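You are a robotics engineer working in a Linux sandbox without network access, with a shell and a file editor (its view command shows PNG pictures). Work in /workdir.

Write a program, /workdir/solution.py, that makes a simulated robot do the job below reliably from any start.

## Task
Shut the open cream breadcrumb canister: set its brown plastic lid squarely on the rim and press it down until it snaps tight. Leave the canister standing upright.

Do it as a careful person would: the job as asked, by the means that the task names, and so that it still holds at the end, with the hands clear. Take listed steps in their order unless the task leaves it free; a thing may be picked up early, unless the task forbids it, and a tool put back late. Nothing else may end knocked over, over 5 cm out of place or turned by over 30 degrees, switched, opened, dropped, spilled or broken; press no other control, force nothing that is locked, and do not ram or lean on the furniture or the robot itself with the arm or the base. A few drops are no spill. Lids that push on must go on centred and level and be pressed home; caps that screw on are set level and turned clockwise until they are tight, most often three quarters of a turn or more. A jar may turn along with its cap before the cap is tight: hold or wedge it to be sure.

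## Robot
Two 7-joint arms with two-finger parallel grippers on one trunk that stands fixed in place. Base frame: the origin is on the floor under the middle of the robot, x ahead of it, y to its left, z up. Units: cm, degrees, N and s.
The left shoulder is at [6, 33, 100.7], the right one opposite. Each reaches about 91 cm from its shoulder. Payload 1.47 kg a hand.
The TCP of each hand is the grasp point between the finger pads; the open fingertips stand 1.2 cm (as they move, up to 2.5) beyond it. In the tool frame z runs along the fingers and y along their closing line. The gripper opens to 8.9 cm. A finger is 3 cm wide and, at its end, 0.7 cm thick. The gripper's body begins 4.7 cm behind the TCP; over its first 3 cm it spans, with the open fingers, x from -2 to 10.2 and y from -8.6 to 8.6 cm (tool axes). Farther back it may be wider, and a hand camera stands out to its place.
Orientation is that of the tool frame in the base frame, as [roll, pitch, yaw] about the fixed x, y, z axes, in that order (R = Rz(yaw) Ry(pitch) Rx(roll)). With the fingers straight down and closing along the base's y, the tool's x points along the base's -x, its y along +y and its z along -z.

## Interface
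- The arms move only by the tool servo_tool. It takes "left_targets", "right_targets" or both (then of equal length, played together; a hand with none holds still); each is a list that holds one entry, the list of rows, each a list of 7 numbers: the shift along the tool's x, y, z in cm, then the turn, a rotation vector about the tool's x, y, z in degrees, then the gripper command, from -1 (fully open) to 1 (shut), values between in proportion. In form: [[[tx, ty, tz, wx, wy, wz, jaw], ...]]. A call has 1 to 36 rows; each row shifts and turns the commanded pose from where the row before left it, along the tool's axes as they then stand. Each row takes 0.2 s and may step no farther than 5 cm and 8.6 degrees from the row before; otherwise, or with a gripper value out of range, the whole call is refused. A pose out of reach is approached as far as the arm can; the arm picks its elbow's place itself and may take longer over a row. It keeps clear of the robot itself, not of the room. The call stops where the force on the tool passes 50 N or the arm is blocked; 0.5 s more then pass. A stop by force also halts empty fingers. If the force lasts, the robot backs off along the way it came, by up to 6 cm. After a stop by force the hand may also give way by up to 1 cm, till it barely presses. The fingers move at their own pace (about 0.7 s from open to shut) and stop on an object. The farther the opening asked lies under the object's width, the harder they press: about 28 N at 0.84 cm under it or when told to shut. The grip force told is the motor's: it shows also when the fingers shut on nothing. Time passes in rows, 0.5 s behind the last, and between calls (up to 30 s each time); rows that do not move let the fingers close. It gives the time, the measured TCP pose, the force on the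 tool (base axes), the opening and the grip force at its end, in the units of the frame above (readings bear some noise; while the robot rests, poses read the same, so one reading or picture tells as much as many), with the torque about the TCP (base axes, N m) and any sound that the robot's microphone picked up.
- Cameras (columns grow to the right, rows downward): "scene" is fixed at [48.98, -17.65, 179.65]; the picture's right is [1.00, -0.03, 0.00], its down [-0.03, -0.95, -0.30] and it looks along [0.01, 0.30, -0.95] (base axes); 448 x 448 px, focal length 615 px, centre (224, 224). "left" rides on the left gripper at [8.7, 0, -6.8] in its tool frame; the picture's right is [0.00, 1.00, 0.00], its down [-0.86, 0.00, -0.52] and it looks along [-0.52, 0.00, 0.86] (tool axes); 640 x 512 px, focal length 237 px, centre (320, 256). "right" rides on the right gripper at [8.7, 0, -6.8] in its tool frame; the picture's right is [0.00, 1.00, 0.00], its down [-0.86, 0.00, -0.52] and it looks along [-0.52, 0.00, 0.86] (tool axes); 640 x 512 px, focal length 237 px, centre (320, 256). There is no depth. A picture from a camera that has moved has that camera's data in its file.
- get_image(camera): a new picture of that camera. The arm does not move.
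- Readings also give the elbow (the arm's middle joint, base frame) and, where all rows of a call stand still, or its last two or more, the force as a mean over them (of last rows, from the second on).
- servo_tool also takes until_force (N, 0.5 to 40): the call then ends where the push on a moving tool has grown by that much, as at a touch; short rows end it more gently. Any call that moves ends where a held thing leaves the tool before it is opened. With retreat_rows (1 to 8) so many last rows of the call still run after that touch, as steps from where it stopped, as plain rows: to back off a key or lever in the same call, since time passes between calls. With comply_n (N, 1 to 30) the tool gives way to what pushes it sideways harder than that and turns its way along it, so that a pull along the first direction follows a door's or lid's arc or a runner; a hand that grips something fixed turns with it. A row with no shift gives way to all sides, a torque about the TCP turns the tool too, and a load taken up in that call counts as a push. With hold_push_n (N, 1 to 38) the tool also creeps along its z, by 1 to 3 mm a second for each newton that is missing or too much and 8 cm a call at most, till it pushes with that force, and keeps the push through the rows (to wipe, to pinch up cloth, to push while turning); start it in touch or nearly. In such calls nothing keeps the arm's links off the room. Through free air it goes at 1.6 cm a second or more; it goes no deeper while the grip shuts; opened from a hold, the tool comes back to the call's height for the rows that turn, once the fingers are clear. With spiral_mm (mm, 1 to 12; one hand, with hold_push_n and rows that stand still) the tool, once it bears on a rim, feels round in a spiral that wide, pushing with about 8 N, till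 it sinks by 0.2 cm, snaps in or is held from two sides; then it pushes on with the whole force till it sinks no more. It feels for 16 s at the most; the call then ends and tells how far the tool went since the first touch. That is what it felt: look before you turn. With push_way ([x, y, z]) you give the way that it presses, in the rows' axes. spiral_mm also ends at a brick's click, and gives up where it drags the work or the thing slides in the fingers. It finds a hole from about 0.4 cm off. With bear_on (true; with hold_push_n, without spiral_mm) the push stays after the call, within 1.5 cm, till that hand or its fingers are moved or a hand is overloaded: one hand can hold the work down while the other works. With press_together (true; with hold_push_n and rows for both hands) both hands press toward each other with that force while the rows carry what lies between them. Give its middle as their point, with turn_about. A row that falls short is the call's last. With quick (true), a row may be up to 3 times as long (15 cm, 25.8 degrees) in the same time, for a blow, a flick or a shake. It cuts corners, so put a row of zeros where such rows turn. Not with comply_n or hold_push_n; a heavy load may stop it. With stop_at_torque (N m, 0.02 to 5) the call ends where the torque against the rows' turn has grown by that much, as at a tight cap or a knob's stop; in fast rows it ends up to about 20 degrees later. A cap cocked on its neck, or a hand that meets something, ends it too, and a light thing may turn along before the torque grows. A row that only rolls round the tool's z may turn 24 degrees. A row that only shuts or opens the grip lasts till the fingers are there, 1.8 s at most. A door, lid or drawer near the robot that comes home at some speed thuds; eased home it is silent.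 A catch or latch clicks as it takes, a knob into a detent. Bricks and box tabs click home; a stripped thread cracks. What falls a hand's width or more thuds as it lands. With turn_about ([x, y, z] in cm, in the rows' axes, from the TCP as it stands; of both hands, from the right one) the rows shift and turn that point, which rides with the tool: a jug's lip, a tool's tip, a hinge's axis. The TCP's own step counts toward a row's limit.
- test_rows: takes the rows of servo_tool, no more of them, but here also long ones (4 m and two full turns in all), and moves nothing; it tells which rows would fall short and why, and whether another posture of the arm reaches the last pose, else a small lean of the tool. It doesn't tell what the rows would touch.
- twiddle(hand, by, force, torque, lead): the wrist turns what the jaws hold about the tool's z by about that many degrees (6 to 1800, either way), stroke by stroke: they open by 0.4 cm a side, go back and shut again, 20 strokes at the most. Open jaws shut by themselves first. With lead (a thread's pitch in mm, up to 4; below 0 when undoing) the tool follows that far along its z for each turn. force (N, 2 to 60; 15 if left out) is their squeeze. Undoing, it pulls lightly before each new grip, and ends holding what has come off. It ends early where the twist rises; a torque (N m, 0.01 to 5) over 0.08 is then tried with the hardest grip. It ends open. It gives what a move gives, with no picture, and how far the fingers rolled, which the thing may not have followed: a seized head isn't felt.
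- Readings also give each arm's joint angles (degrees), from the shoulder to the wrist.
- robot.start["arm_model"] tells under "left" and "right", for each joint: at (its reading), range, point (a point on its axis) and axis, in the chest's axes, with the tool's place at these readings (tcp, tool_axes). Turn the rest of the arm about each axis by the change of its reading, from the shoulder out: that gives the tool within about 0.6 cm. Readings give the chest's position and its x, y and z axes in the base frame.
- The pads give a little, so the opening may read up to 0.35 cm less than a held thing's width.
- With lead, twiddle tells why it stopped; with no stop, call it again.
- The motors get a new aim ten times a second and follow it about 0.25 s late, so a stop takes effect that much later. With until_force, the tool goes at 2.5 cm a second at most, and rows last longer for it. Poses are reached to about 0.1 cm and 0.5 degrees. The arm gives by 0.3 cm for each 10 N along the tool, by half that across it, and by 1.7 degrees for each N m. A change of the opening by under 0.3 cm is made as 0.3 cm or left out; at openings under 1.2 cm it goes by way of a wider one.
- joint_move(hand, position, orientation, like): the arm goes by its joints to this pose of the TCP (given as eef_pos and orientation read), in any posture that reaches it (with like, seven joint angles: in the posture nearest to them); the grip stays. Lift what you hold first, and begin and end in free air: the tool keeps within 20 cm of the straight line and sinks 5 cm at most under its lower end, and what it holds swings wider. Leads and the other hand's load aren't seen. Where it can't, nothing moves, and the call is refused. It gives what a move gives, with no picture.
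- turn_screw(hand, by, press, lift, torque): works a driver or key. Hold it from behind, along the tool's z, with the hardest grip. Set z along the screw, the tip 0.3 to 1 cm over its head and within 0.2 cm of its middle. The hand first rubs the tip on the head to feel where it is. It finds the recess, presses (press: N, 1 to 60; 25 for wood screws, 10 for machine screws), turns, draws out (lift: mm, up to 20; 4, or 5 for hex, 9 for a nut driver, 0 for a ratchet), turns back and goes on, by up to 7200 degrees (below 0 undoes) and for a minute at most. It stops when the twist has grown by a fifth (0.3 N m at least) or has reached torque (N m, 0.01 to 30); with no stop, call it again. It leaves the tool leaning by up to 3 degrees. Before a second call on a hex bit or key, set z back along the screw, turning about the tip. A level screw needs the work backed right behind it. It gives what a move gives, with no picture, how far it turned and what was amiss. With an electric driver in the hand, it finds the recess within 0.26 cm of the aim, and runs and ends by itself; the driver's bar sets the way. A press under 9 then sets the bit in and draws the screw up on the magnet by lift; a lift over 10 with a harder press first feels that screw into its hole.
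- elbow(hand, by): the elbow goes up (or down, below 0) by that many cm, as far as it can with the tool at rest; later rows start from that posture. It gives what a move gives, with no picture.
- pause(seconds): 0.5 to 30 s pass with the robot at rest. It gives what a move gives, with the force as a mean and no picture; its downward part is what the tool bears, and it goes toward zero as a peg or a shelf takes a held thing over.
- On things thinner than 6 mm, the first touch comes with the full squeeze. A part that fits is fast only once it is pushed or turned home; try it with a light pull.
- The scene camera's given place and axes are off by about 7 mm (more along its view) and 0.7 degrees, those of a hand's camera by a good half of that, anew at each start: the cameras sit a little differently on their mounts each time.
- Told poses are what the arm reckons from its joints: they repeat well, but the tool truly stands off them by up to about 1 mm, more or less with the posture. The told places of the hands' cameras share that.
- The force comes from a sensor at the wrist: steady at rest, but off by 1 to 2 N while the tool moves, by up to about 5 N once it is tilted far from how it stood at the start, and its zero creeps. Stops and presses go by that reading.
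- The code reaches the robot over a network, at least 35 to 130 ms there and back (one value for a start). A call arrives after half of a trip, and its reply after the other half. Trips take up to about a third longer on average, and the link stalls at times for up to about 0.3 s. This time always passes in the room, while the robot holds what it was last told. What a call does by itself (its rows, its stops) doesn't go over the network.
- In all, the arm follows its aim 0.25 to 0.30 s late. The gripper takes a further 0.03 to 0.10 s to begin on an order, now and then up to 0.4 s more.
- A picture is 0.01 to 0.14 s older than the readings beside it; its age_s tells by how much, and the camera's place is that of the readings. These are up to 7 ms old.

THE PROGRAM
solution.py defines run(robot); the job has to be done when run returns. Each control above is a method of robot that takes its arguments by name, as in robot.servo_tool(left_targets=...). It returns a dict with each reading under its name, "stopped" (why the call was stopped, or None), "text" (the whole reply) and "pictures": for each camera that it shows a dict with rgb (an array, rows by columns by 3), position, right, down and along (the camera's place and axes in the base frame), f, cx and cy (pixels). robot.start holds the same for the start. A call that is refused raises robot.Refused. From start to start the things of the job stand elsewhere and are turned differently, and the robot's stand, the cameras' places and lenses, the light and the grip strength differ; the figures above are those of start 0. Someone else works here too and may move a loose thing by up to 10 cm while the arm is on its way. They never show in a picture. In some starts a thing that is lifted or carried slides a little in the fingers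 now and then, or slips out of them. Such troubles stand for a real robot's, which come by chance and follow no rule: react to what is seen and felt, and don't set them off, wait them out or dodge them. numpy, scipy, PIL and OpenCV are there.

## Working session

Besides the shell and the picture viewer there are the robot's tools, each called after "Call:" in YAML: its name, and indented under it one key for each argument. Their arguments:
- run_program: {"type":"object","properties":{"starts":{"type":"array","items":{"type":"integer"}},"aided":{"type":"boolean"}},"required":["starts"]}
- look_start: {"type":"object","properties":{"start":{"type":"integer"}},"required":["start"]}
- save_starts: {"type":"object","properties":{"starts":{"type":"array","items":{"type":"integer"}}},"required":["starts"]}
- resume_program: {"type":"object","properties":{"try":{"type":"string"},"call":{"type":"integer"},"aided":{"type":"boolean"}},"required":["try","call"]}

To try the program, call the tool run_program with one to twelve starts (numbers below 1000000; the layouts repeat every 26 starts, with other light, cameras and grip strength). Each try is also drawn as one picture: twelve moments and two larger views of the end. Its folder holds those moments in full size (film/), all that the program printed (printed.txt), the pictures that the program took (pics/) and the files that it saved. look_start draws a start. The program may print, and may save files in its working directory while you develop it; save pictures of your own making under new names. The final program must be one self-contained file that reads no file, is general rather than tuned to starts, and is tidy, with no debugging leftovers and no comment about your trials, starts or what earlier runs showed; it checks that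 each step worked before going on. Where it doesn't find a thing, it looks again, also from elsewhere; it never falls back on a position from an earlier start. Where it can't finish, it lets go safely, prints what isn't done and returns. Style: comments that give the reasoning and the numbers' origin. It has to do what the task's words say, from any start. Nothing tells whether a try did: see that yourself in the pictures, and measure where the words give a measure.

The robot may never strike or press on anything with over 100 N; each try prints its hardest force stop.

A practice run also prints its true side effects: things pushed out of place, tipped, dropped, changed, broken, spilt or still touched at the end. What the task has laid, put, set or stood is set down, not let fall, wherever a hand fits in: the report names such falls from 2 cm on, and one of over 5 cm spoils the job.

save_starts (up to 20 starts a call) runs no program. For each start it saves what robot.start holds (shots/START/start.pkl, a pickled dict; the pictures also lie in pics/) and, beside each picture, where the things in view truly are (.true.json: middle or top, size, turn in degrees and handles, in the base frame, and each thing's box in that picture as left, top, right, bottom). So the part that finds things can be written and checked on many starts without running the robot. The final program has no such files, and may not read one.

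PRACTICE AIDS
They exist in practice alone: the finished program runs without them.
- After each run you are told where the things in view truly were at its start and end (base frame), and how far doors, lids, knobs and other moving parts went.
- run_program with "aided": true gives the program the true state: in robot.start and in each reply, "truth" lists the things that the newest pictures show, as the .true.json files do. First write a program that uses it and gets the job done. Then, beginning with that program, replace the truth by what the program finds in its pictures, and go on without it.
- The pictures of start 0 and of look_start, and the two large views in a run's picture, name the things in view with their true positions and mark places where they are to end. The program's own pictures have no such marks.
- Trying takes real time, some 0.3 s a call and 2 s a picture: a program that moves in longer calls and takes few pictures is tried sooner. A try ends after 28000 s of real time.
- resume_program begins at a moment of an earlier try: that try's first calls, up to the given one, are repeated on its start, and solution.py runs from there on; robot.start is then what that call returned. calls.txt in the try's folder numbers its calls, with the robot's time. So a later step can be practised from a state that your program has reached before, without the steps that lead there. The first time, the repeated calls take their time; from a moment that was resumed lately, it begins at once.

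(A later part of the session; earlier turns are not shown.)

```bash
cd /workdir && cat dev/core.py
```

```text
"""Shut the breadcrumb canister: set its lid squarely on the rim and press it until it snaps.

One hand does the job, leaning forward so that its camera looks straight down on what it holds.
It measures the rim, takes the lid by its side, lowers it into its seat, lets go and presses it
home with the shut fingertips. Units are cm, degrees and N, places are in the base frame, and
the place of the lid or the rim is the middle of its top.
"""
import cv2
import numpy as np
from scipy.ndimage import gaussian_filter1d, map_coordinates
from scipy.optimize import least_squares
from scipy.signal import fftconvolve
from scipy.spatial.transform import Rotation

UP = np.array([0.0, 0.0, 1.0])

# The two things, as measured.
LID_R, LID_H = 4.41, 0.9    # radius of the lid's outline, and its height
CAN_R, CAN_H = 4.2, 12.0    # the canister's outer radius, and its height
RIM_R = 4.1                 # middle of the bright line that its 0.2 cm wall shows from above
SEAT = 0.5                  # a centred lid sinks this far over the rim before it is pressed

# The robot, from its description and its arm model.
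SHOULDER = {'left': np.array([6.0, 33.0, 100.7]), 'right': np.array([6.0, -33.0, 100.7])}
OPENING = 8.88
FINGER_HALF_WIDTH = 1.5
TIP_OPEN, TIP_SHUT = 1.29, 2.49     # how far the fingertips stand beyond the TCP
# Outline of the leaning hand below the rim's height, as (ahead, left) of the lid that it takes:
# camera, fingers, linkage (8.6 cm to each side) and body, with the 3 cm that it slides in.
HAND_PLAN = np.float32([(3.2, 3.5), (1, 5.5), (-2.5, 8.6), (-13, 8.6), (-21, 6),
                        (-21, -6), (-13, -8.6), (-2.5, -8.6), (1, -5.5), (3.2, -3.5)])

# How far from its shoulder an arm works over the rim, by the hand's lean from straight down. At 45
# degrees the camera is right above a held lid, so that lean is taken wherever it reaches.
REACH = {45.0: 84.0, 57.0: 88.5}
HELD_WIDTH = 8.15   # the jaws read about 8.65 cm on the lid; below this they have lost it

TRAVEL = 6.0        # TCP over the rim in transit: 3 cm are left under the fingers or a held lid
GUARD = 8.0         # force that ends a move near things; the sensor is off by 2 N while moving
ROUNDS = 10         # a slip, a missed seat or a moved thing each cost one round


class Setback(Exception):
    """A step did not work; the job goes on from a fresh look."""


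class GiveUp(Exception):
    """The job cannot be finished."""


# ------------------------------------------------------------------------------------ geometry

def level(v):
    """The horizontal part of a vector."""
    return np.array([v[0], v[1], 0.0])


def span(a, b):
    """Horizontal distance between two places."""
    return float(np.linalg.norm(level(a - b)))


def bearing(v):
    return float(np.degrees(np.arctan2(v[1], v[0])))


def heading(yaw):
    return np.array([np.cos(np.radians(yaw)), np.sin(np.radians(yaw)), 0.0])


def at_height(place, z):
    return np.array([place[0], place[1], z])


def ring(centre, radius, n=120):
    return centre + radius * np.array([heading(yaw) for yaw in np.arange(n) * 360 / n])


def tool_axes(yaw, lean, roll=0.0):
    """Fingers leaning from straight down toward `yaw`, closing level, with the camera on top."""
    return Rotation.from_euler('ZYZ', [yaw, 180 - lean, 180 + roll], degrees=True).as_matrix()


def low_corner(lean, tip):
    """The lowest edge of the leaning fingers, as (ahead of, below) the TCP."""
    s, c = np.sin(np.radians(lean)), np.cos(np.radians(lean))
    return tip * s - FINGER_HALF_WIDTH * c, tip * c + FINGER_HALF_WIDTH * s


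# -------------------------------------------------------------------------------------- vision

class View:
    """A picture with its camera; `mount` corrects the told camera by a shift and a turn."""

    def __init__(self, picture, mount=np.zeros(6)):
        rgb = picture['rgb'].astype(np.float32)
        # Most of the room is grey, so the median hue is the camera's colour cast.
        sample = rgb.reshape(-1, 3)[::7]
        self.rgb = rgb / np.median((sample + 1) / (sample.mean(1, keepdims=True) + 1), axis=0)
        self.size = np.array(rgb.shape[1::-1])
        self.f = picture['f']
        self.middle = np.array([picture['cx'], picture['cy']]) - 0.5
        self.told_eye = np.array(picture['position'], float)
        self.told_axes = np.column_stack([picture[k] for k in ('right', 'down', 'along')])
        self.eye, self.axes = self.mounted(mount)

    def mounted(self, mount):
        turn = Rotation.from_rotvec(mount[3:], degrees=True).as_matrix()
        return self.told_eye + self.told_axes @ mount[:3], self.told_axes @ turn

    def remounted(self, place, mount):
        """Where a place measured in this view lies if the camera is mounted otherwise."""
        eye, axes = self.mounted(mount)
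        return eye + axes @ np.linalg.solve(self.axes, place - self.eye)

    def project(self, points):
        local = (points - self.eye) @ self.axes
        return self.middle + self.f * local[..., :2] / np.maximum(local[..., 2:], 1e-3)

    def on_plane(self, pixels, z):
        """Where the pixels' rays meet the level plane at height z."""
        xy = (pixels - self.middle) / self.f
        rays = np.column_stack([xy, np.ones(len(xy))]) @ self.axes.T
        return self.eye + rays * (z - self.eye[2]) / np.minimum(rays[:, 2:], -1e-3)

    def hue(self, centre):
        """Median log(red / green) and log(green / blue) inside a circle of the things' size."""
        pixels = self.project(np.vstack([ring(centre, r, 24) for r in (1.5, 2.5, 3.3)]))
        u, v = np.clip(np.round(pixels), 0, self.size - 1).astype(int).T
        return -np.diff(np.log(np.median(self.rgb[v, u], axis=0) + 6))

    def trace(self, image, outline, reach, detector):
        """The pixels where `detector` answers best, within `reach` px across an outline."""
        pixels = self.project(outline)
        along = np.roll(pixels, -1, 0) - np.roll(pixels, 1, 0)
        along /= np.linalg.norm(along, axis=1, keepdims=True) + 1e-9
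        across = along[:, ::-1] * [1, -1]
        across *= np.sign(np.sum(across * (pixels - pixels.mean(0))))
        steps = np.arange(-reach - 4, reach + 4.1, 0.25)     # 4 px more for the filters' ends
        lines = pixels[:, None] + steps[:, None] * across[:, None]
        profiles = np.mean([map_coordinates(image, (lines + k * along[:, None]).T[::-1], order=1,
                                            mode='nearest').T for k in (-1.5, 0, 1.5)], axis=0)
        answer = detector(profiles)[:, 16:-16]
        best = answer.argmax(1)
        found = lines[np.arange(len(lines)), best + 16]
        good = (answer.max(1) > 1) & (best > 0) & (best < answer.shape[1] - 1)
        return found[good & np.all((found > 2) & (found < self.size - 3), axis=1)]

    def fit_circle(self, centre, radius, depths, trace):
        """Fit a level circle of known radius; its apparent size gives its height.

        `depths` are the heights under the top at which the thing adds to its outline.
        Returns the middle and the share of the outline that was found within 0.8 px.
        """
        def misfit(c, pixels):
            off = [np.linalg.norm(self.on_plane(pixels, c[2] - d)[:, :2] - c[:2], axis=1)
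                   for d in depths]
            return (np.min(off, axis=0) - radius) * scale

        for share in (0.16, 0.08, 0.04, 0.0):       # search widths, as shares of the radius
            depth = (centre - self.eye) @ self.axes[:, 2]
            if depth < 5:
                return centre, 0.0
            scale = self.f / depth
            reach = max(2, round(share * radius * scale))
            pixels = trace(centre, reach)
            if len(pixels) < 30:
                return centre, 0.0
            for soft in (reach / 3, 0.5):
                centre = least_squares(misfit, centre, args=(pixels,), loss='cauchy',
                                       f_scale=soft).x
        return centre, np.sum(np.abs(misfit(centre, pixels)) < 0.8) / 120


def brown_blobs(view):
    """Rough places of the lid, were it one of the reddish brown patches in the picture."""
    r, g, b = np.moveaxis(np.log(cv2.GaussianBlur(view.rgb, (0, 0), 1.2) + 6), -1, 0)
    brown = (r - g) - 0.4 * np.abs(g - b)       # lid 0.25 to 0.45; floor, tray, crumbs below 0.15
    thinnest = cv2.getStructuringElement(cv2.MORPH_ELLIPSE, (13, 13))   # drops the label's bands
    for threshold in (0.2, 0.1, 0.3):
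        mask = cv2.morphologyEx(np.uint8(brown > threshold), cv2.MORPH_OPEN, thinnest)
        for contour in cv2.findContours(mask, cv2.RETR_EXTERNAL, cv2.CHAIN_APPROX_NONE)[0]:
            if cv2.contourArea(contour) > 400:
                # A level circle stays a circle on any level plane; only its size changes.
                flat = view.on_plane(contour[:, 0].astype(float), view.eye[2] - 100) - view.eye
                (x, y), radius = cv2.minEnclosingCircle(np.float32(flat[:, :2]))
                yield view.eye + np.array([x, y, -100]) * LID_R / radius


def find_lid(view, guess=None):
    """The lid's place, or None."""
    tint = view.rgb[..., 0] - view.rgb[..., 1]

    def trace(top, reach):
        outline = ring(top, LID_R)
        # Where the lid's side faces the camera, the outline is its lower edge.
        outline[np.sum((outline - top) * (view.eye - outline), axis=1) > 0, 2] -= LID_H
        return view.trace(tint, outline, reach, lambda p: -3 * gaussian_filter1d(p, 4, order=1))

    best, best_share = None, 0.62
    for rough in ([] if guess is None else [guess]) + list(brown_blobs(view)):
        top, share = view.fit_circle(rough, LID_R, (0, LID_H / 2, LID_H), trace)
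        red, yellow = view.hue(top)
        # The lid's red is 0.3 to 0.55; tomato red lies above 0.75.
        if share > best_share and max(0.15, 0.8 * yellow) < red < 0.7:
            best, best_share = top, share
        if best_share > 0.9:
            break
    return best


def round_edges(view, cream, z):
    """Rough places of the rim: where edges close a circle of its size near height z."""
    cell = 0.12
    corners = view.on_plane(view.size * np.array([(0, 0), (0, 1), (1, 0), (1, 1.0)]), z)[:, :2]
    sight = 1.6 * (view.eye[2] - z) + CAN_R     # beyond 58 degrees a circle is too flat to use
    low = np.maximum(corners.min(0), view.eye[:2] - sight)
    high = np.minimum(corners.max(0), view.eye[:2] + sight)
    if np.any(high - low < 2 * CAN_R):
        return
    x, y = np.meshgrid(np.arange(low[0], high[0], cell), np.arange(low[1], high[1], cell))
    pixels = np.float32(view.project(np.dstack([x, y, np.full_like(x, z)])))
    plan = cv2.remap(cream, pixels, None, cv2.INTER_LINEAR, borderMode=cv2.BORDER_REPLICATE)
    dy, dx = np.gradient(cv2.GaussianBlur(plan, (0, 0), 1.0))
    # Squaring the gradient drops its sign, so the score is 1 if all edges on the circle run along
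    # it, whatever lies behind them, and near 0 on the speckled counter.
    edges = (dx + 1j * dy) ** 2 / (dx ** 2 + dy ** 2 + 1.5 ** 2)
    grid = np.arange(-45, 46) * cell
    offset = grid + 1j * grid[:, None]
    sizes = (0.86, 0.93, 1.0, 1.07, 1.14)       # the height may be some cm off
    scores = []
    for size in sizes:
        band = np.exp(-0.5 * ((np.abs(offset) - size * RIM_R) / 0.18) ** 2)
        kernel = band * np.exp(-2j * np.angle(offset)) / band.sum()
        scores.append(fftconvolve(edges, kernel, mode='same').real)
    scores = np.array(scores)
    for _ in range(5):
        k, i, j = np.unravel_index(scores.argmax(), scores.shape)
        if scores[k, i, j] < 0.3:
            return
        yield view.eye + (np.array([x[i, j], y[i, j], z]) - view.eye) / sizes[k]
        scores[:, np.hypot(x - x[i, j], y - y[i, j]) < 2.5] = 0


def find_rim(view, z):
    """The place of the open canister's rim, which is expected near height z, or None."""
    if view.eye[2] < z + 8:
        return None
    r, g, b = np.moveaxis(view.rgb, -1, 0)
    bright = (r + g - b) / 2

    def trace(top, reach):
        return view.trace(bright, ring(top, RIM_R), reach,
                          lambda p: gaussian_filter1d(p, 2.5) - gaussian_filter1d(p, 6))

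    for rough in round_edges(view, bright - 0.3 * b, z):
        top, share = view.fit_circle(rough, RIM_R, (0,), trace)
        red, yellow = view.hue(top)
        # Inner wall and crumbs are yellowish (0.25 to 0.45) with little red, unlike the lid.
        if share > 0.55 and abs(top[2] - z) < 5 and yellow > max(0.1, 1.2 * red):
            return top
    return None


def fit_mount(rim_sightings, lid_touch=None):
    """How the hand's camera sits on its mount, from several views of the rim.

    Only the right mount puts the rim in one place in all views. They leave the shift along the
    fingers open; a sighting of the lid with its height as found by touch settles that.
    Returns the mount and the largest disagreement that is left between the views.
    """
    def misses(x):
        return np.array([view.remounted(rim, x[:6]) - x[6:] for view, rim in rim_sightings])

    def errors(x):
        # Each term is divided by its spread: the mount is off by about 0.4 cm and 0.4 degrees,
        # and a circle's size tells its height less well than its outline tells its middle.
        terms = [x[:6] / 0.4, (misses(x) / [0.03, 0.03, 0.08]).ravel()]
        if lid_touch:
            view, lid, z = lid_touch
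            terms.append([(view.remounted(lid, x[:6])[2] - z) / 0.06])
        return np.concatenate(terms)

    x = least_squares(errors, np.r_[np.zeros(6), rim_sightings[-1][1]]).x
    return x[:6], np.abs(misses(x)[:, :2]).max()


# ----------------------------------------------------------------------------------------- arms

class Senses:
    """The robot's newest readings and the sounds heard so far, shared by both arms."""

    def __init__(self, reading):
        self.reading = reading
        self.heard = ''


class Arm:
    """One arm with its hand and camera."""

    def __init__(self, robot, side, senses):
        self.robot, self.side, self.senses = robot, side, senses
        self.shoulder = SHOULDER[side]
        self.jaw = -1.0
        self.lean = min(REACH)
        self.leaning = False        # it starts with its fingers straight down
        self.mount = np.zeros(6)

    def read(self, name):
        return np.array(self.senses.reading[f'{self.side}_{name}'], float)

    @property
    def place(self):
        return self.read('eef_pos')

    @property
    def axes(self):
        return Rotation.from_euler('xyz', self.read('orientation'), degrees=True).as_matrix()

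    def call(self, control, **arguments):
        """Run a control, note what it tells, and return why it was stopped, if it was."""
        try:
            reply = control(**arguments)
        except self.robot.Refused as refusal:
            raise Setback(f'a move was refused ({refusal})') from None
        self.senses.reading = reply
        self.senses.heard += str(reply.get('heard', ''))
        return reply['stopped']
< truncated lines 330-483 >
...       stations += [(place, TRAVEL + 8) for place in ring(last, 16, 5)]
        for place, height in stations:
            # The camera is about 2 cm ahead of the TCP, and the arm reaches less far higher up.
            distance = np.clip(span(place, arm.shoulder) - 2, 38, REACH[arm.lean] - 0.4 * height)
            over = arm.shoulder + distance * heading(arm.outward(place))
            arm.rise(self.rim[2] + TRAVEL)
            arm.go(at_height(over, self.rim[2] + height))
            found = find(arm.look())
            if found is not None:
                return found
        found = find(self.scene())
        if found is None:
            raise GiveUp(f'the {name} is no longer to be found')
        return found

    def search_rim(self, last):
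        return self.search(lambda view: find_rim(view, self.rim[2]), last, 'canister')

    def locate_lid(self):
        """Measure the lid from right above it, and note if the canister is seen to have moved."""
        def find(view):
            rim = find_rim(view, self.rim[2])
            if rim is not None and span(rim, self.rim) > 1.5:
                self.rim = at_height(rim, self.rim[2])
            lid = find_lid(view)
            return lid if lid is not None and -CAN_H - 3 < lid[2] - self.rim[2] < 4 else None

        for _ in range(3):
            last, self.lid = self.lid, self.search(find, self.lid, 'lid')
            if span(last, self.lid) < 4:
                break
        if not self.on_canister(self.lid):
            self.lid_home = self.lid
        elif self.seated(self.lid) or span(self.lid, self.rim) > CAN_R:
            self.rim = at_height(self.lid, self.rim[2])     # the lid shows where the canister is

    # Choosing and readying an arm

    def wrist_turn(self, arm, lid):
        """The least turn from outward that keeps the hand at the lid clear of the canister."""
        if self.on_canister(lid):
            return 0
        for turn in sorted(range(-60, 61, 5), key=abs):
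            x, y, _ = span(self.rim, lid) * heading(bearing(self.rim - lid) - arm.outward(lid) - turn)
            if -cv2.pointPolygonTest(HAND_PLAN, (float(x), float(y)), True) > CAN_R + 0.8:
                return turn
        return None

    def best_arm(self):
        """The arm that reaches both things with the least stretch and turn, and its lean."""
        options = []
        for arm in self.arms:
            stretch = max(span(self.lid, arm.shoulder), span(self.rim, arm.shoulder))
            turn = self.wrist_turn(arm, self.lid)
            leans = [lean for lean in REACH if lean >= arm.lean and stretch < REACH[lean]]
            if turn is not None and leans:
                cost = abs(turn) + 0.2 * stretch + 3 * max(stretch - 76, 0)
                options.append((cost - 25 * (arm is self.arm), arm, min(leans)))
        if not options:
            raise GiveUp('no hand can both take the lid and reach the canister')
        return min(options, key=lambda option: option[0])[1:]

    def ready_arm(self):
        """Bring the best arm to the canister and measure its camera, unless that is done."""
        arm, lean = self.best_arm()
        if (arm, lean) != (self.arm, arm.lean):
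            for other in self.arms:
                if other is not arm:
                    other.park()
            arm.rise(self.rim[2] + 13)
            arm.lean = lean
            arm.swing_to(self.rim - 8 * heading(arm.outward(self.rim)) + 13 * UP)
            self.arm, self.rim_sightings = arm, []
        if not self.rim_sightings:
            self.measure_rim()

    def stand_off(self):
        """The TCP's place from which the rim shows beside a held lid.

        It lies toward the lid's place, so over the counter; 11 cm off, so that the lid hides
        none of the rim; and at most 65 degrees round from behind, or a finger would.
        """
        if span(self.rim, self.arm.shoulder) > REACH[self.arm.lean]:
            raise Setback('the canister stands too far for this hand')
        outward = self.arm.outward(self.rim)
        side = np.clip((bearing(self.rim - self.lid_home) - outward + 180) % 360 - 180, -65, 65)
        return self.rim - heading(outward) - 11 * heading(outward + side) + 4.5 * UP

    def measure_rim(self):
        """See the rim from five poses: that gives its place and the camera's true mount.

        The last pose is the one in which the lid is to be set on, so that what error is left in
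        the camera and the arm is the same for the rim and for the held lid, and cancels.
        """
        arm = self.arm
        self.rim = self.search_rim(self.rim)
        outward = arm.outward(self.rim)
        ahead = heading(outward)
        poses = [(self.rim - 8 * ahead + 13 * UP, None),
                 (self.rim - 2.5 * ahead + 8 * UP, tool_axes(outward, arm.lean, 35)),
                 (self.rim - 2.5 * ahead + 8 * UP, tool_axes(outward, arm.lean, -35)),
                 (self.stand_off(), None),
                 (self.rim - ahead + 4.5 * UP, None)]
        sightings = []
        for place, axes in poses:
            arm.go(place, axes)
            view = arm.look()
            rim = find_rim(view, self.rim[2])
            if rim is None or span(rim, self.rim) > 2:
                raise Setback('the canister is not where it was')
            sightings.append((view, rim))
        mount, disagreement = fit_mount(sightings)
        if disagreement > 0.15:
            raise Setback('the views of the rim disagree')
        arm.mount, self.rim, self.rim_sightings = mount, view.remounted(rim, mount), sightings

    # Handling the lid

    def see_lid(self, expected, tolerance):
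        view = self.arm.look()
        lid = find_lid(view, expected)
        if lid is None or span(lid, expected) > tolerance or abs(lid[2] - expected[2]) > 1.5:
            raise Setback('the lid is not where it should be')
        self.lid = lid
        return view

    def feel_counter(self, view, axes):
        """Touch the counter behind the lid; its height completes the camera's mount."""
        arm = self.arm
        lid_over_tcp = LID_H - low_corner(arm.lean, TIP_OPEN)[1]
        if not arm.touch_down(self.lid[2] - lid_over_tcp - 1.3, axes, 0.12):
            raise Setback('the fingers found no counter behind the lid')
        top = arm.place[2] + lid_over_tcp
        if top > self.lid[2] + 1.3:
            raise Setback('the fingers touched something higher than the counter')
        mount, _ = fit_mount(self.rim_sightings, (view, self.lid, top))
        rim_view, rim = self.rim_sightings[-1]
        self.rim = self.rim + rim_view.remounted(rim, mount) - rim_view.remounted(rim, arm.mount)
        self.lid = self.lid_home = at_height(view.remounted(self.lid, mount), top)
        arm.mount = mount

    def pick(self):
        """Take the lid by its side.

        The lid is as wide as the open jaws, so they cannot come down over it. They slide in
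        from behind, just above its lower edge, until they are nearly at its widest, and squeeze.
        """
        arm = self.arm
        yaw = arm.outward(self.lid) + self.wrist_turn(arm, self.lid)
        axes = tool_axes(yaw, arm.lean)
        corner_ahead, corner_below = low_corner(arm.lean, TIP_OPEN)
        clearance = 0.15            # the tips come 0.06 cm lower as they close on the lid
        # The pads meet the lid's top edge 0.45 cm short of its middle, where it is 8.85 cm wide.
        lead = corner_ahead + (LID_H - clearance) / np.tan(np.radians(arm.lean)) + 0.45

        def grip_place(back=0.0):
            return self.lid - (lead + back) * heading(yaw) + (corner_below + clearance - LID_H) * UP

        arm.go(at_height(grip_place(3), self.rim[2] + TRAVEL), axes)
        arm.go(grip_place(3) + 2 * UP, axes, guarded=True)
        view = self.see_lid(self.lid, 0.8)
        if not self.on_canister(self.lid):
            self.feel_counter(view, axes)
        arm.go(grip_place(2.5), axes, step=0.5, within=0.1)
        arm.go(grip_place(), axes, step=0.3, within=0.1, guarded=True)
        self.see_lid(self.lid, 0.7)
        # Well under the lid's width for the full squeeze, but not shut: the tips would grow
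        # by 1.2 cm into the counter if the lid got away.
        arm.set_opening(7.6)
        if arm.read('width') < 8.45:
            raise Setback('the grip on the lid is too shallow')
        self.held = arm.axes.T @ (self.lid - arm.place)
        self.see_held()

    def see_held(self):
        """Check that the lid is still held, and see where, as it may slide in the fingers."""
        arm = self.arm
        if arm.read('width') < HELD_WIDTH:
            raise Setback('the lid has slipped out of the fingers')
        view = self.see_lid(arm.place + arm.axes @ self.held, 1.5)
        self.held = arm.axes.T @ (self.lid - arm.place)
        return view

    def check_rim(self):
        """With the lid in hand, see whether the canister still stands where it was measured."""
        arm = self.arm
        for _ in range(4):
            if arm.place[2] < self.rim[2] + 4:
                arm.go(at_height(arm.place, self.rim[2] + 4.5), arm.axes, step=1.0)
            arm.go(self.stand_off(), step=1.5)
            rim = find_rim(self.see_held(), self.rim[2])
            if rim is None:
                rim = self.search_rim(self.stand_off())
            shift = span(rim, self.rim)
            # From the side the rim is measured to about 0.05 cm, from above to half of that.
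            if shift > 0.1:
                self.rim = at_height(rim, self.rim[2])
            if shift < 0.5:
                return
        raise Setback('the canister does not stay in one place')

    def try_seat(self, offset):
        """Centre the lid just over the rim and lower it; tells whether it sank into its seat."""
        arm = self.arm
        axes = tool_axes(arm.outward(self.rim), arm.lean)
        gap = 0.4
        over = self.rim + offset + (LID_H + gap) * UP
        arm.go(over - axes @ self.held + 1.2 * UP, axes, step=1.5)
        for _ in range(4):
            arm.go(over - axes @ self.held, axes, step=0.3, within=0.1, guarded=True)
            self.see_held()
            if span(self.lid, over) < 0.04:
                break
        # Slowly, as the stop comes 0.25 s late and the grip is slight.
        touched = arm.touch_down(arm.place[2] - gap - SEAT - 0.5, axes, 0.05)
        return touched and self.seated(arm.place + arm.axes @ self.held)

    def place_lid(self):
        # The skirt has 0.13 cm of play on each side; six tries 0.2 cm round cover twice that.
        for offset in [np.zeros(3), *ring(np.zeros(3), 0.2, 6)]:
            self.check_rim()
            if self.try_seat(offset):
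                self.let_go()
                return
        raise Setback('the lid does not sink into its seat')

    def let_go(self):
        """Open, back out the way the fingers came in, and rise."""
        arm = self.arm
        if self.held is not None:
            self.lid, self.held = arm.place + arm.axes @ self.held, None
        arm.set_opening(OPENING)
        if arm.place[2] < self.rim[2] + 4:
            behind = arm.place - 3 * heading(bearing(arm.axes[:, 2]))
            arm.head_for(behind, arm.axes, 0.3, until_force=GUARD)
        arm.rise(self.rim[2] + TRAVEL)

    def clear_hand(self):
        """After a setback: lay a held lid back where it lay, and lift the open hand clear."""
        arm = self.arm
        if arm is None:
            return
        if self.held is not None and arm.read('width') > HELD_WIDTH:
            turn = self.wrist_turn(arm, self.lid_home) or 0
            axes = tool_axes(arm.outward(self.lid_home) + turn, arm.lean)
            place = self.lid_home - axes @ self.held
            arm.rise(self.rim[2] + 4.5)
            arm.go(at_height(place, self.rim[2] + 4.5), axes, step=1.5)
            arm.go(place + 1.2 * UP, axes, guarded=True)
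            arm.touch_down(place[2] - 1, axes, 0.08)
        self.let_go()

    def press(self):
        """Press the middle of the seated lid with the shut fingertips until it snaps."""
        arm = self.arm
        yaw = arm.outward(self.lid)
        axes = tool_axes(yaw, arm.lean)
        corner_ahead, corner_below = low_corner(arm.lean, TIP_SHUT)
        contact = self.lid - corner_ahead * heading(yaw) + corner_below * UP
        arm.set_opening(0)
        arm.go(contact + UP, axes, guarded=True)
        self.see_lid(self.lid, 0.7)
        if not arm.touch_down(contact[2] - 0.8, axes, 0.1):
            raise Setback('the lid was not under the fingers')
        for force in (25, 35):      # push fits take 30 N at most, and the sensor may be 5 N off
            arm.play([np.zeros(6)] * 6, hold_push_n=force, push_way=(arm.axes.T @ -UP).tolist())
            if 'snap' in self.senses.heard:
                break
        self.pressed = True
        arm.rise(self.rim[2] + TRAVEL)
        arm.set_opening(OPENING)

    def canister_hangs_on(self, free_load):
        """A light pull on the gripped lid: if it is fast, the hand bears the canister's weight."""
        arm = self.arm
        start, axes = arm.place, arm.axes
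        arm.go(start + 0.8 * UP, axes, step=0.1)
        if arm.load() - free_load < 0.8:
            return False
        arm.touch_down(start[2] - 0.1, axes, 0.05)
        return True

    def one_round(self):
        """Take the job on from whatever state it is in; tells whether it is done."""
        self.ready_arm()
        self.locate_lid()
        if self.seated(self.lid) and not self.pressed:
            self.press()
            self.locate_lid()
        if self.seated(self.lid) and self.pressed and 'snap' in self.senses.heard:
            return True
        if self.best_arm() != (self.arm, self.arm.lean):
            return False
        free_load = self.arm.load()
        self.pick()
        if self.pressed and self.seated(self.lid) and self.canister_hangs_on(free_load):
            self.let_go()
            return True
        self.pressed, self.senses.heard = False, ''
        self.place_lid()
        return False

    def do(self):
        self.survey()
        troubled = False
        for _ in range(ROUNDS):
            try:
                if troubled:
                    self.clear_hand()
                troubled = False
                if self.one_round():
                    return
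            except Setback as setback:
                print(f'Starting over, as {setback}.')
                troubled = True
        raise GiveUp(f'the lid was not snapped tight in {ROUNDS} rounds')


def run(robot):
    job = Job(robot)
    try:
        job.do()
        print('Done: the lid is snapped tight and the canister stands upright.')
    except (GiveUp, Setback) as reason:
        print(f'Not done: the canister is not shut, as {reason}.')
    try:
        job.clear_hand()
        if job.arm is not None:
            job.arm.park()
    except Setback as reason:
        print(f'The hand could not be drawn back, as {reason}.')
```

```bash
cd /workdir && cat dev/hook.py; echo ------; cat dev/x1.py; echo ------; cat dev/x3.py; ls runs | tail -30
```

```text
# ---- development wrapper
import sys as _sys, traceback as _tb
np.set_printoptions(precision=2, suppress=True, linewidth=220)
_LOG = open('log.txt', 'w')
_T = {}
def _l(*a): print(*a, file=_LOG, flush=True)
def _who():
    f = _sys._getframe(2); names = []
    while f:
        s = f.f_locals.get('self')
        if isinstance(s, Job) and f.f_code.co_name not in ('do', 'one_round', '_w'): names.append(f.f_code.co_name)
        f = f.f_back
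    return '/'.join(names[::-1])
class _Spy:
    def __init__(s, robot): s._r = robot; s.start = robot.start; s.Refused = robot.Refused; s.n = 0; s.side = 'left'
    def __getattr__(s, name):
        f = getattr(s._r, name)
        def g(**kw):
            r = f(**kw); s.n += 1
            for t in r.get('truth', []) or []:
                if t['name'] == 'breadcrumb canister': _T['rim'] = np.array([*t['centre'][:2], t['foot_top_z'][1], t['tilt']])
                if t['name'] == 'breadcrumb canister lid': _T['lid'] = np.array([*t['centre'][:2], t['foot_top_z'][1], t['tilt']])
            if name == 'get_image': _l(s.n, _who(), 'IMG', kw['camera'], 'true lid', _T.get('lid'), 'rim', _T.get('rim')); return r
            h = kw.get('hand') or ('left' if 'left_targets' in kw else 'right' if 'right_targets' in kw else s.side); s.side = h
            if name == 'pause' and not r.get('heard'): return r
            rows = kw.get(h + '_targets')
            _l(s.n, _who(), name[:5], h[0], '' if rows is None else 'n%d' % len(rows[0]), {k[:7]: v for k, v in kw.items() if k in ('until_force', 'hold_push_n')} or '',
               np.array(r[h + '_eef_pos']), np.array(r[h + '_orientation']).round(1), 'F', np.array(r[h + '_wrist_force']), 'w', r[h + '_width'], 'q', [round(q) for q in r[h + '_joint angles']], 't', r['time'], (r['stopped'] or '')[:60], r.get('heard', ''))
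            return r
        return g
def _wrap(name):
    f = getattr(Job, name)
    def _w(self, *a, **k):
        out = f(self, *a, **k)
        if name == 'try_seat': _l('  ## off', (self.arm.place + self.arm.axes @ self.held - self.rim))
        _l('  ==', name, 'lid', self.lid, 'rim', self.rim, 'held', self.held, '' if isinstance(out, (View, tuple)) else out, self.arm.mount if name in ('measure_rim', 'pick') else '')
        return out
    setattr(Job, name, _w)
for _n in ('survey', 'locate_lid', 'measure_rim', 'pick', 'see_held', 'check_rim', 'try_seat', 'press', 'canister_hangs_on'): _wrap(_n)
_find_rim = find_rim
def find_rim(view, z):
    r = _find_rim(view, z); _l('     rim seen', r); return r
_run = run
_print = print
def print(*a, **k):
    _print(*a, **k)
    if 'file' not in k: _print('PRINT', *a, file=_LOG, flush=True)
def run(robot):
    try: _run(_Spy(robot))
    except Exception: _l(_tb.format_exc()); raise
------

def _setup(robot, side):
    S = Senses(robot.start); A = Arm(robot, side, S); A.leaning = True
    A.jaw = 1 - 2 * 7.6 / OPENING
    return A
def _obs(A, tag):
    v = A.look(); lid = find_lid(v)
    d = None if lid is None else lid - A.place
    yaw = bearing(A.axes[:, 2])
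    _l('OBS', tag, 't', A.senses.reading['time'], 'z', A.place[2], 'w', A.read('width'), 'g', A.read('grasp_force'), 'rel', None if d is None else np.array([d @ heading(yaw), d @ heading(yaw + 90), d[2]]), 'true', _T.get('lid'), A.senses.heard)
def _run(robot):
    A = _setup(robot, 'right')
    _obs(A, 'start')
    A.head_for(A.place + 1.0 * UP, A.axes, 0.5)
    for k in range(4):
        _obs(A, 'hold'); A.call(robot.pause, seconds=3)
    for k in range(8):
        A.head_for(A.place + 2.0 * UP, A.axes, 1.0); _obs(A, 'lift')
        if A.read('width') < 8: break
------
def _run(robot):
    side = 'right' if robot.start['right_width'] < 8.85 else 'left'
    A = _setup(robot, side)
    if WID: A.set_opening(A.read('width') - WID)
    _obs(A, 'start')
    a = heading(bearing(A.axes[:, 2])); p0 = A.place; R0 = A.axes
    for k in range(N):
        A.head_for(p0 + PATH[k % len(PATH)][0] * a + PATH[k % len(PATH)][1] * UP, R0, 1.0)
        _l('OBS', k, A.place, A.read('width'), A.read('grasp_force'), A.senses.reading['stopped'])
        if A.senses.reading['stopped']: break
    _obs(A, 'end')
006_start0
007_start0
008_start0
009_start1
009_start10
009_start11
009_start12
009_start2
009_start3
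009_start4
009_start5
009_start6
009_start7
009_start8
009_start9
012_start6
013_start0
013_start1
013_start10
013_start11
013_start12
013_start2
013_start3
013_start4
013_start5
013_start7
013_start8
013_start9
014_start12
015_start12
```

```bash
cd /workdir && sed -n 328,486p dev/core.py
```

```text
        return reply['stopped']

    def play(self, rows, **options):
        for i in range(0, len(rows), 36):
            options[f'{self.side}_targets'] = [[[*map(float, row), self.jaw]
                                                for row in rows[i:i + 36]]]
            stopped = self.call(self.robot.servo_tool, **options)
            if stopped:
                return stopped
        return None

    def look(self):
        # The arm still creeps by half a millimetre when a move returns.
        self.call(self.robot.pause, seconds=0.5)
        return View(self.robot.get_image(camera=self.side)['pictures'][self.side], self.mount)

    def load(self):
        """The downward force that the resting hand bears, with the sensor's offset in it."""
        self.call(self.robot.pause, seconds=1.0)
        return -self.read('wrist_force')[2]

    def set_opening(self, width):
        self.jaw = 1 - 2 * width / OPENING
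        self.play([np.zeros(6)])

    def outward(self, place):
        """The yaw that keeps the whole arm in one upright plane through its shoulder."""
        return bearing(place - self.shoulder)

    def head_for(self, place, axes, step, **options):
        """Go straight toward a pose. Rows count from the measured pose, so errors don't add up."""
        start = self.axes
        turn = Rotation.from_matrix(start.T @ axes).as_rotvec(degrees=True)
        shift = place - self.place
        n = int(max(np.linalg.norm(shift) / step, np.linalg.norm(turn) / 6)) + 1
        frames = [start @ Rotation.from_rotvec(turn * k / n, degrees=True).as_matrix()
                  for k in range(n)]
        return self.play([np.r_[frame.T @ shift, turn] / n for frame in frames], **options)

    def go(self, place, axes=None, step=3.0, within=0.4, guarded=False):
        """Go to a pose, by default leaning outward, and make sure that the hand got there."""
        axes = tool_axes(self.outward(place), self.lean) if axes is None else axes
        options = {'until_force': GUARD} if guarded else {}
        for _ in range(4):
            stopped = self.head_for(place, axes, step, **options)
            if stopped:
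                raise Setback(f'a move was stopped ({stopped})')
            miss = np.linalg.norm(self.place - place)
            skew = np.degrees(Rotation.from_matrix(self.axes.T @ axes).magnitude())
            if miss < within and skew < 1:
                return
        if miss > within + 0.2 or skew > 2:
            raise Setback(f'the {self.side} hand stays {miss:.1f} cm short of a pose')

    def touch_down(self, z, axes, step):
        """Sink toward height z until something is touched; tells whether it was."""
        return bool(self.head_for(at_height(self.place, z), axes, step, until_force=2))

    def rise(self, z):
        """Straight up to at least height z; after a push the first move only takes the load off."""
        for _ in range(3):
            if self.place[2] < z - 0.5:
                self.head_for(at_height(self.place, z), self.axes, 1.0)

    def swing_to(self, place):
        """Reach a leaning pose by the joints, elbow up, where straight moves are followed best."""
        def angle(a, b, facing):
            return np.degrees(np.arccos(np.clip((a * a + b * b - facing ** 2) / (2 * a * b), -1, 1)))

        # From the arm model: the wrist lies 24.67 cm behind the TCP and 7.6 cm off its axis; upper
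        # arm and forearm are 29.77 and 35.11 cm long, and cranked by 10.16 and 12.75 degrees.
        s, c = np.sin(np.radians(self.lean)), np.cos(np.radians(self.lean))
        out = span(place, self.shoulder) - 24.67 * s - 7.6 * c
        up = place[2] - self.shoulder[2] + 24.67 * c - 7.6 * s
        upper, fore, chord = 29.77, 35.11, np.hypot(out, up)
        lift = np.degrees(np.arctan2(out, up)) - angle(upper, chord, fore) - 10.16
        bend = 180 - angle(upper, fore, chord) + 10.16 + 12.75
        yaw = self.outward(place)
        joints = np.array([yaw if self.side == 'right' else -yaw, lift, 0, bend, 0,
                           180 - self.lean - lift - bend, 0])
        angles = Rotation.from_matrix(tool_axes(yaw, self.lean)).as_euler('xyz', degrees=True)
        stopped = self.call(self.robot.joint_move, hand=self.side, position=place.tolist(),
                            orientation=angles.tolist(), like=joints.tolist())
        self.leaning = True
        if stopped:
            raise Setback(f'a move was stopped ({stopped})')

    def park(self):
        """High in front of its own shoulder: clear of the counter, the other arm and the view."""
        sign = np.sign(self.shoulder[1])
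        place = self.shoulder + [29, 7 * sign, 23]
        if self.leaning:
            self.rise(place[2] - 8)
            self.swing_to(place)
        else:
            self.head_for(place, tool_axes(180 + 35 * sign, 0), 3.0)


# ------------------------------------------------------------------------------------------ job

class Job:
    def __init__(self, robot):
        self.robot = robot
        self.senses = Senses(robot.start)
        self.arms = [Arm(robot, side, self.senses) for side in SHOULDER]
        self.arm = None             # the arm that does the job
        self.lid = self.rim = None  # where they were last seen
        self.lid_home = None        # where the lid last lay on the counter
        self.rim_sightings = []     # the views that fix the working hand's camera
        self.held = None            # the lid's place in the tool's frame while it is held
        self.pressed = False        # whether the lid was pressed since it was last set down

    def on_canister(self, lid):
        return lid[2] > self.rim[2] - 1

    def seated(self, lid):
        """A lid in its seat lies SEAT lower than one that merely rests on the rim."""
        return self.on_canister(lid) and lid[2] < self.rim[2] + LID_H - SEAT / 2

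    # Finding the things

    def scene(self):
        return View(self.robot.get_image(camera='scene')['pictures']['scene'])

    def first_views(self):
        """The pictures at hand, then the scene with the arms aside, then each hand from above."""
        for camera in ('scene', 'left', 'right'):
            yield View(self.robot.start['pictures'][camera])
        for arm in self.arms:
            arm.park()
        yield self.scene()
        for arm in self.arms:
            for yaw in (0, -35 * np.sign(arm.shoulder[1])):
                arm.swing_to(arm.shoulder + 52 * heading(yaw) + 23 * UP)
                yield arm.look()
            arm.park()

    def survey(self):
        """Find both things roughly. The lid lies on the counter and so tells the rim's height."""
        views = []
        for view in self.first_views():
            views.append(view)
            if self.lid is None:
                self.lid = self.lid_home = find_lid(view)
            while views and self.lid is not None:
                self.rim = find_rim(views.pop(0), self.lid[2] - LID_H + CAN_H)
                if self.rim is not None:
                    return
        raise GiveUp('the lid was not found' if self.lid is None else 'the canister was not found')

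    def search(self, find, last, name):
        """Look for a thing from over its last place, then from higher up and from all round it."""
        arm = self.arm
        stations = [(last, TRAVEL + 2), (last, TRAVEL + 8)]
        stations += [(place, TRAVEL + 8) for place in ring(last, 16, 5)]
        for place, height in stations:
            # The camera is about 2 cm ahead of the TCP, and the arm reaches less far higher up.
            distance = np.clip(span(place, arm.shoulder) - 2, 38, REACH[arm.lean] - 0.4 * height)
            over = arm.shoulder + distance * heading(arm.outward(place))
```

Call:
resume_program:
  try: "013_start5"
  call: 37
  aided: true

```text
start 5: the program ran to its end; ended at 85 s after 12 calls; force stops 0; side effects: none; picture: runs/016_start5/film.png
truly, at the start (base frame, cm): breadcrumb canister middle [72.1, 14.5, 96.0], turned 176.0 degrees; breadcrumb canister lid middle [55.9, -10.6, 90.4], turned -135.0 degrees
truly, at the end (base frame, cm): breadcrumb canister middle [72.1, 14.5, 96.0], turned 176.0 degrees; breadcrumb canister lid middle [55.9, -10.6, 90.4], turned -135.0 degrees; top right drawer unit drawer middle [64.3, -14.7, 78.1], slid to 0.0 (shut 0.0, open 47.5); baking tray middle [82.4, -23.0, 90.9], turned -135.0 degrees; second right drawer unit drawer middle [64.3, -14.7, 63.7], slid to 0.0 (shut 0.0, open 47.5)
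truly, parts that move: top right drawer unit drawer slides from 0 (shut) to 475 (open) mm: 0 at the start, 0 to 0 on the way, 0 at the end; second right drawer unit drawer slides from 0 (shut) to 475 (open) mm: 0 at the start, 0 to 0 on the way, 0 at the end; third right drawer unit drawer slides from 0 (shut) to 475 (open) mm: 0 at the start, 0 to 0 on the way, 0 at the end
```

```bash
cd /workdir && grep OBS runs/016_start5/log.txt; cat runs/016_start5/printed.txt | tail -5; tail -5 runs/016_start5/log.txt | cut -c1-250
```

```text
OBS start t 58.6 z 92.08 w 8.65 g 26.1 rel [ 1.45 -0.06 -1.96] true [ 55.9 -10.6  90.9   0. ] 
OBS 0 [ 54.96  -9.89 106.11] 8.65 25.7 None
OBS 1 [54.96 -9.89 95.  ] 8.65 25.5 None
OBS 2 [ 54.93  -9.87 106.1 ] 8.65 25.8 None
OBS 3 [54.96 -9.86 94.99] 8.65 25.4 None
OBS 4 [ 54.93  -9.91 106.07] 8.65 25.8 None
OBS 5 [54.89 -9.87 95.1 ] 8.65 25.6 None
OBS 6 [ 54.92  -9.86 106.1 ] 8.65 26.1 None
OBS 7 [54.99 -9.88 95.56] 7.59 0.0 stopped in row 12 (left hand): the held thing left the tool; the commanded pose is now the measured one
OBS end t 85.1 z 95.56 w 7.59 g 0.2 rel [ 1.42 -0.05 -5.44] true [ 55.9 -10.6  90.9   0. ] 
OBS 6 [ 54.92  -9.86 106.1 ] 8.65 26.1 None
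10  servo l n12  [54.99 -9.88 95.56] [-179.4  -45.2  -42.1] F [ 0.1  0.9 -1.5] w 7.59 q [37, 16, 3, 121, -10, -2, 8] t 83.9 stopped in row 12 (left hand): the held thing left the tool; 
OBS 7 [54.99 -9.88 95.56] 7.59 0.0 stopped in row 12 (left hand): the held thing left the tool; the commanded pose is now the measured one
12  IMG left true lid [ 55.9 -10.6  90.9   0. ] rim [ 72.1  14.5 102.    0. ]
OBS end t 85.1 z 95.56 w 7.59 g 0.2 rel [ 1.42 -0.05 -5.44] true [ 55.9 -10.6  90.9   0. ] 
```

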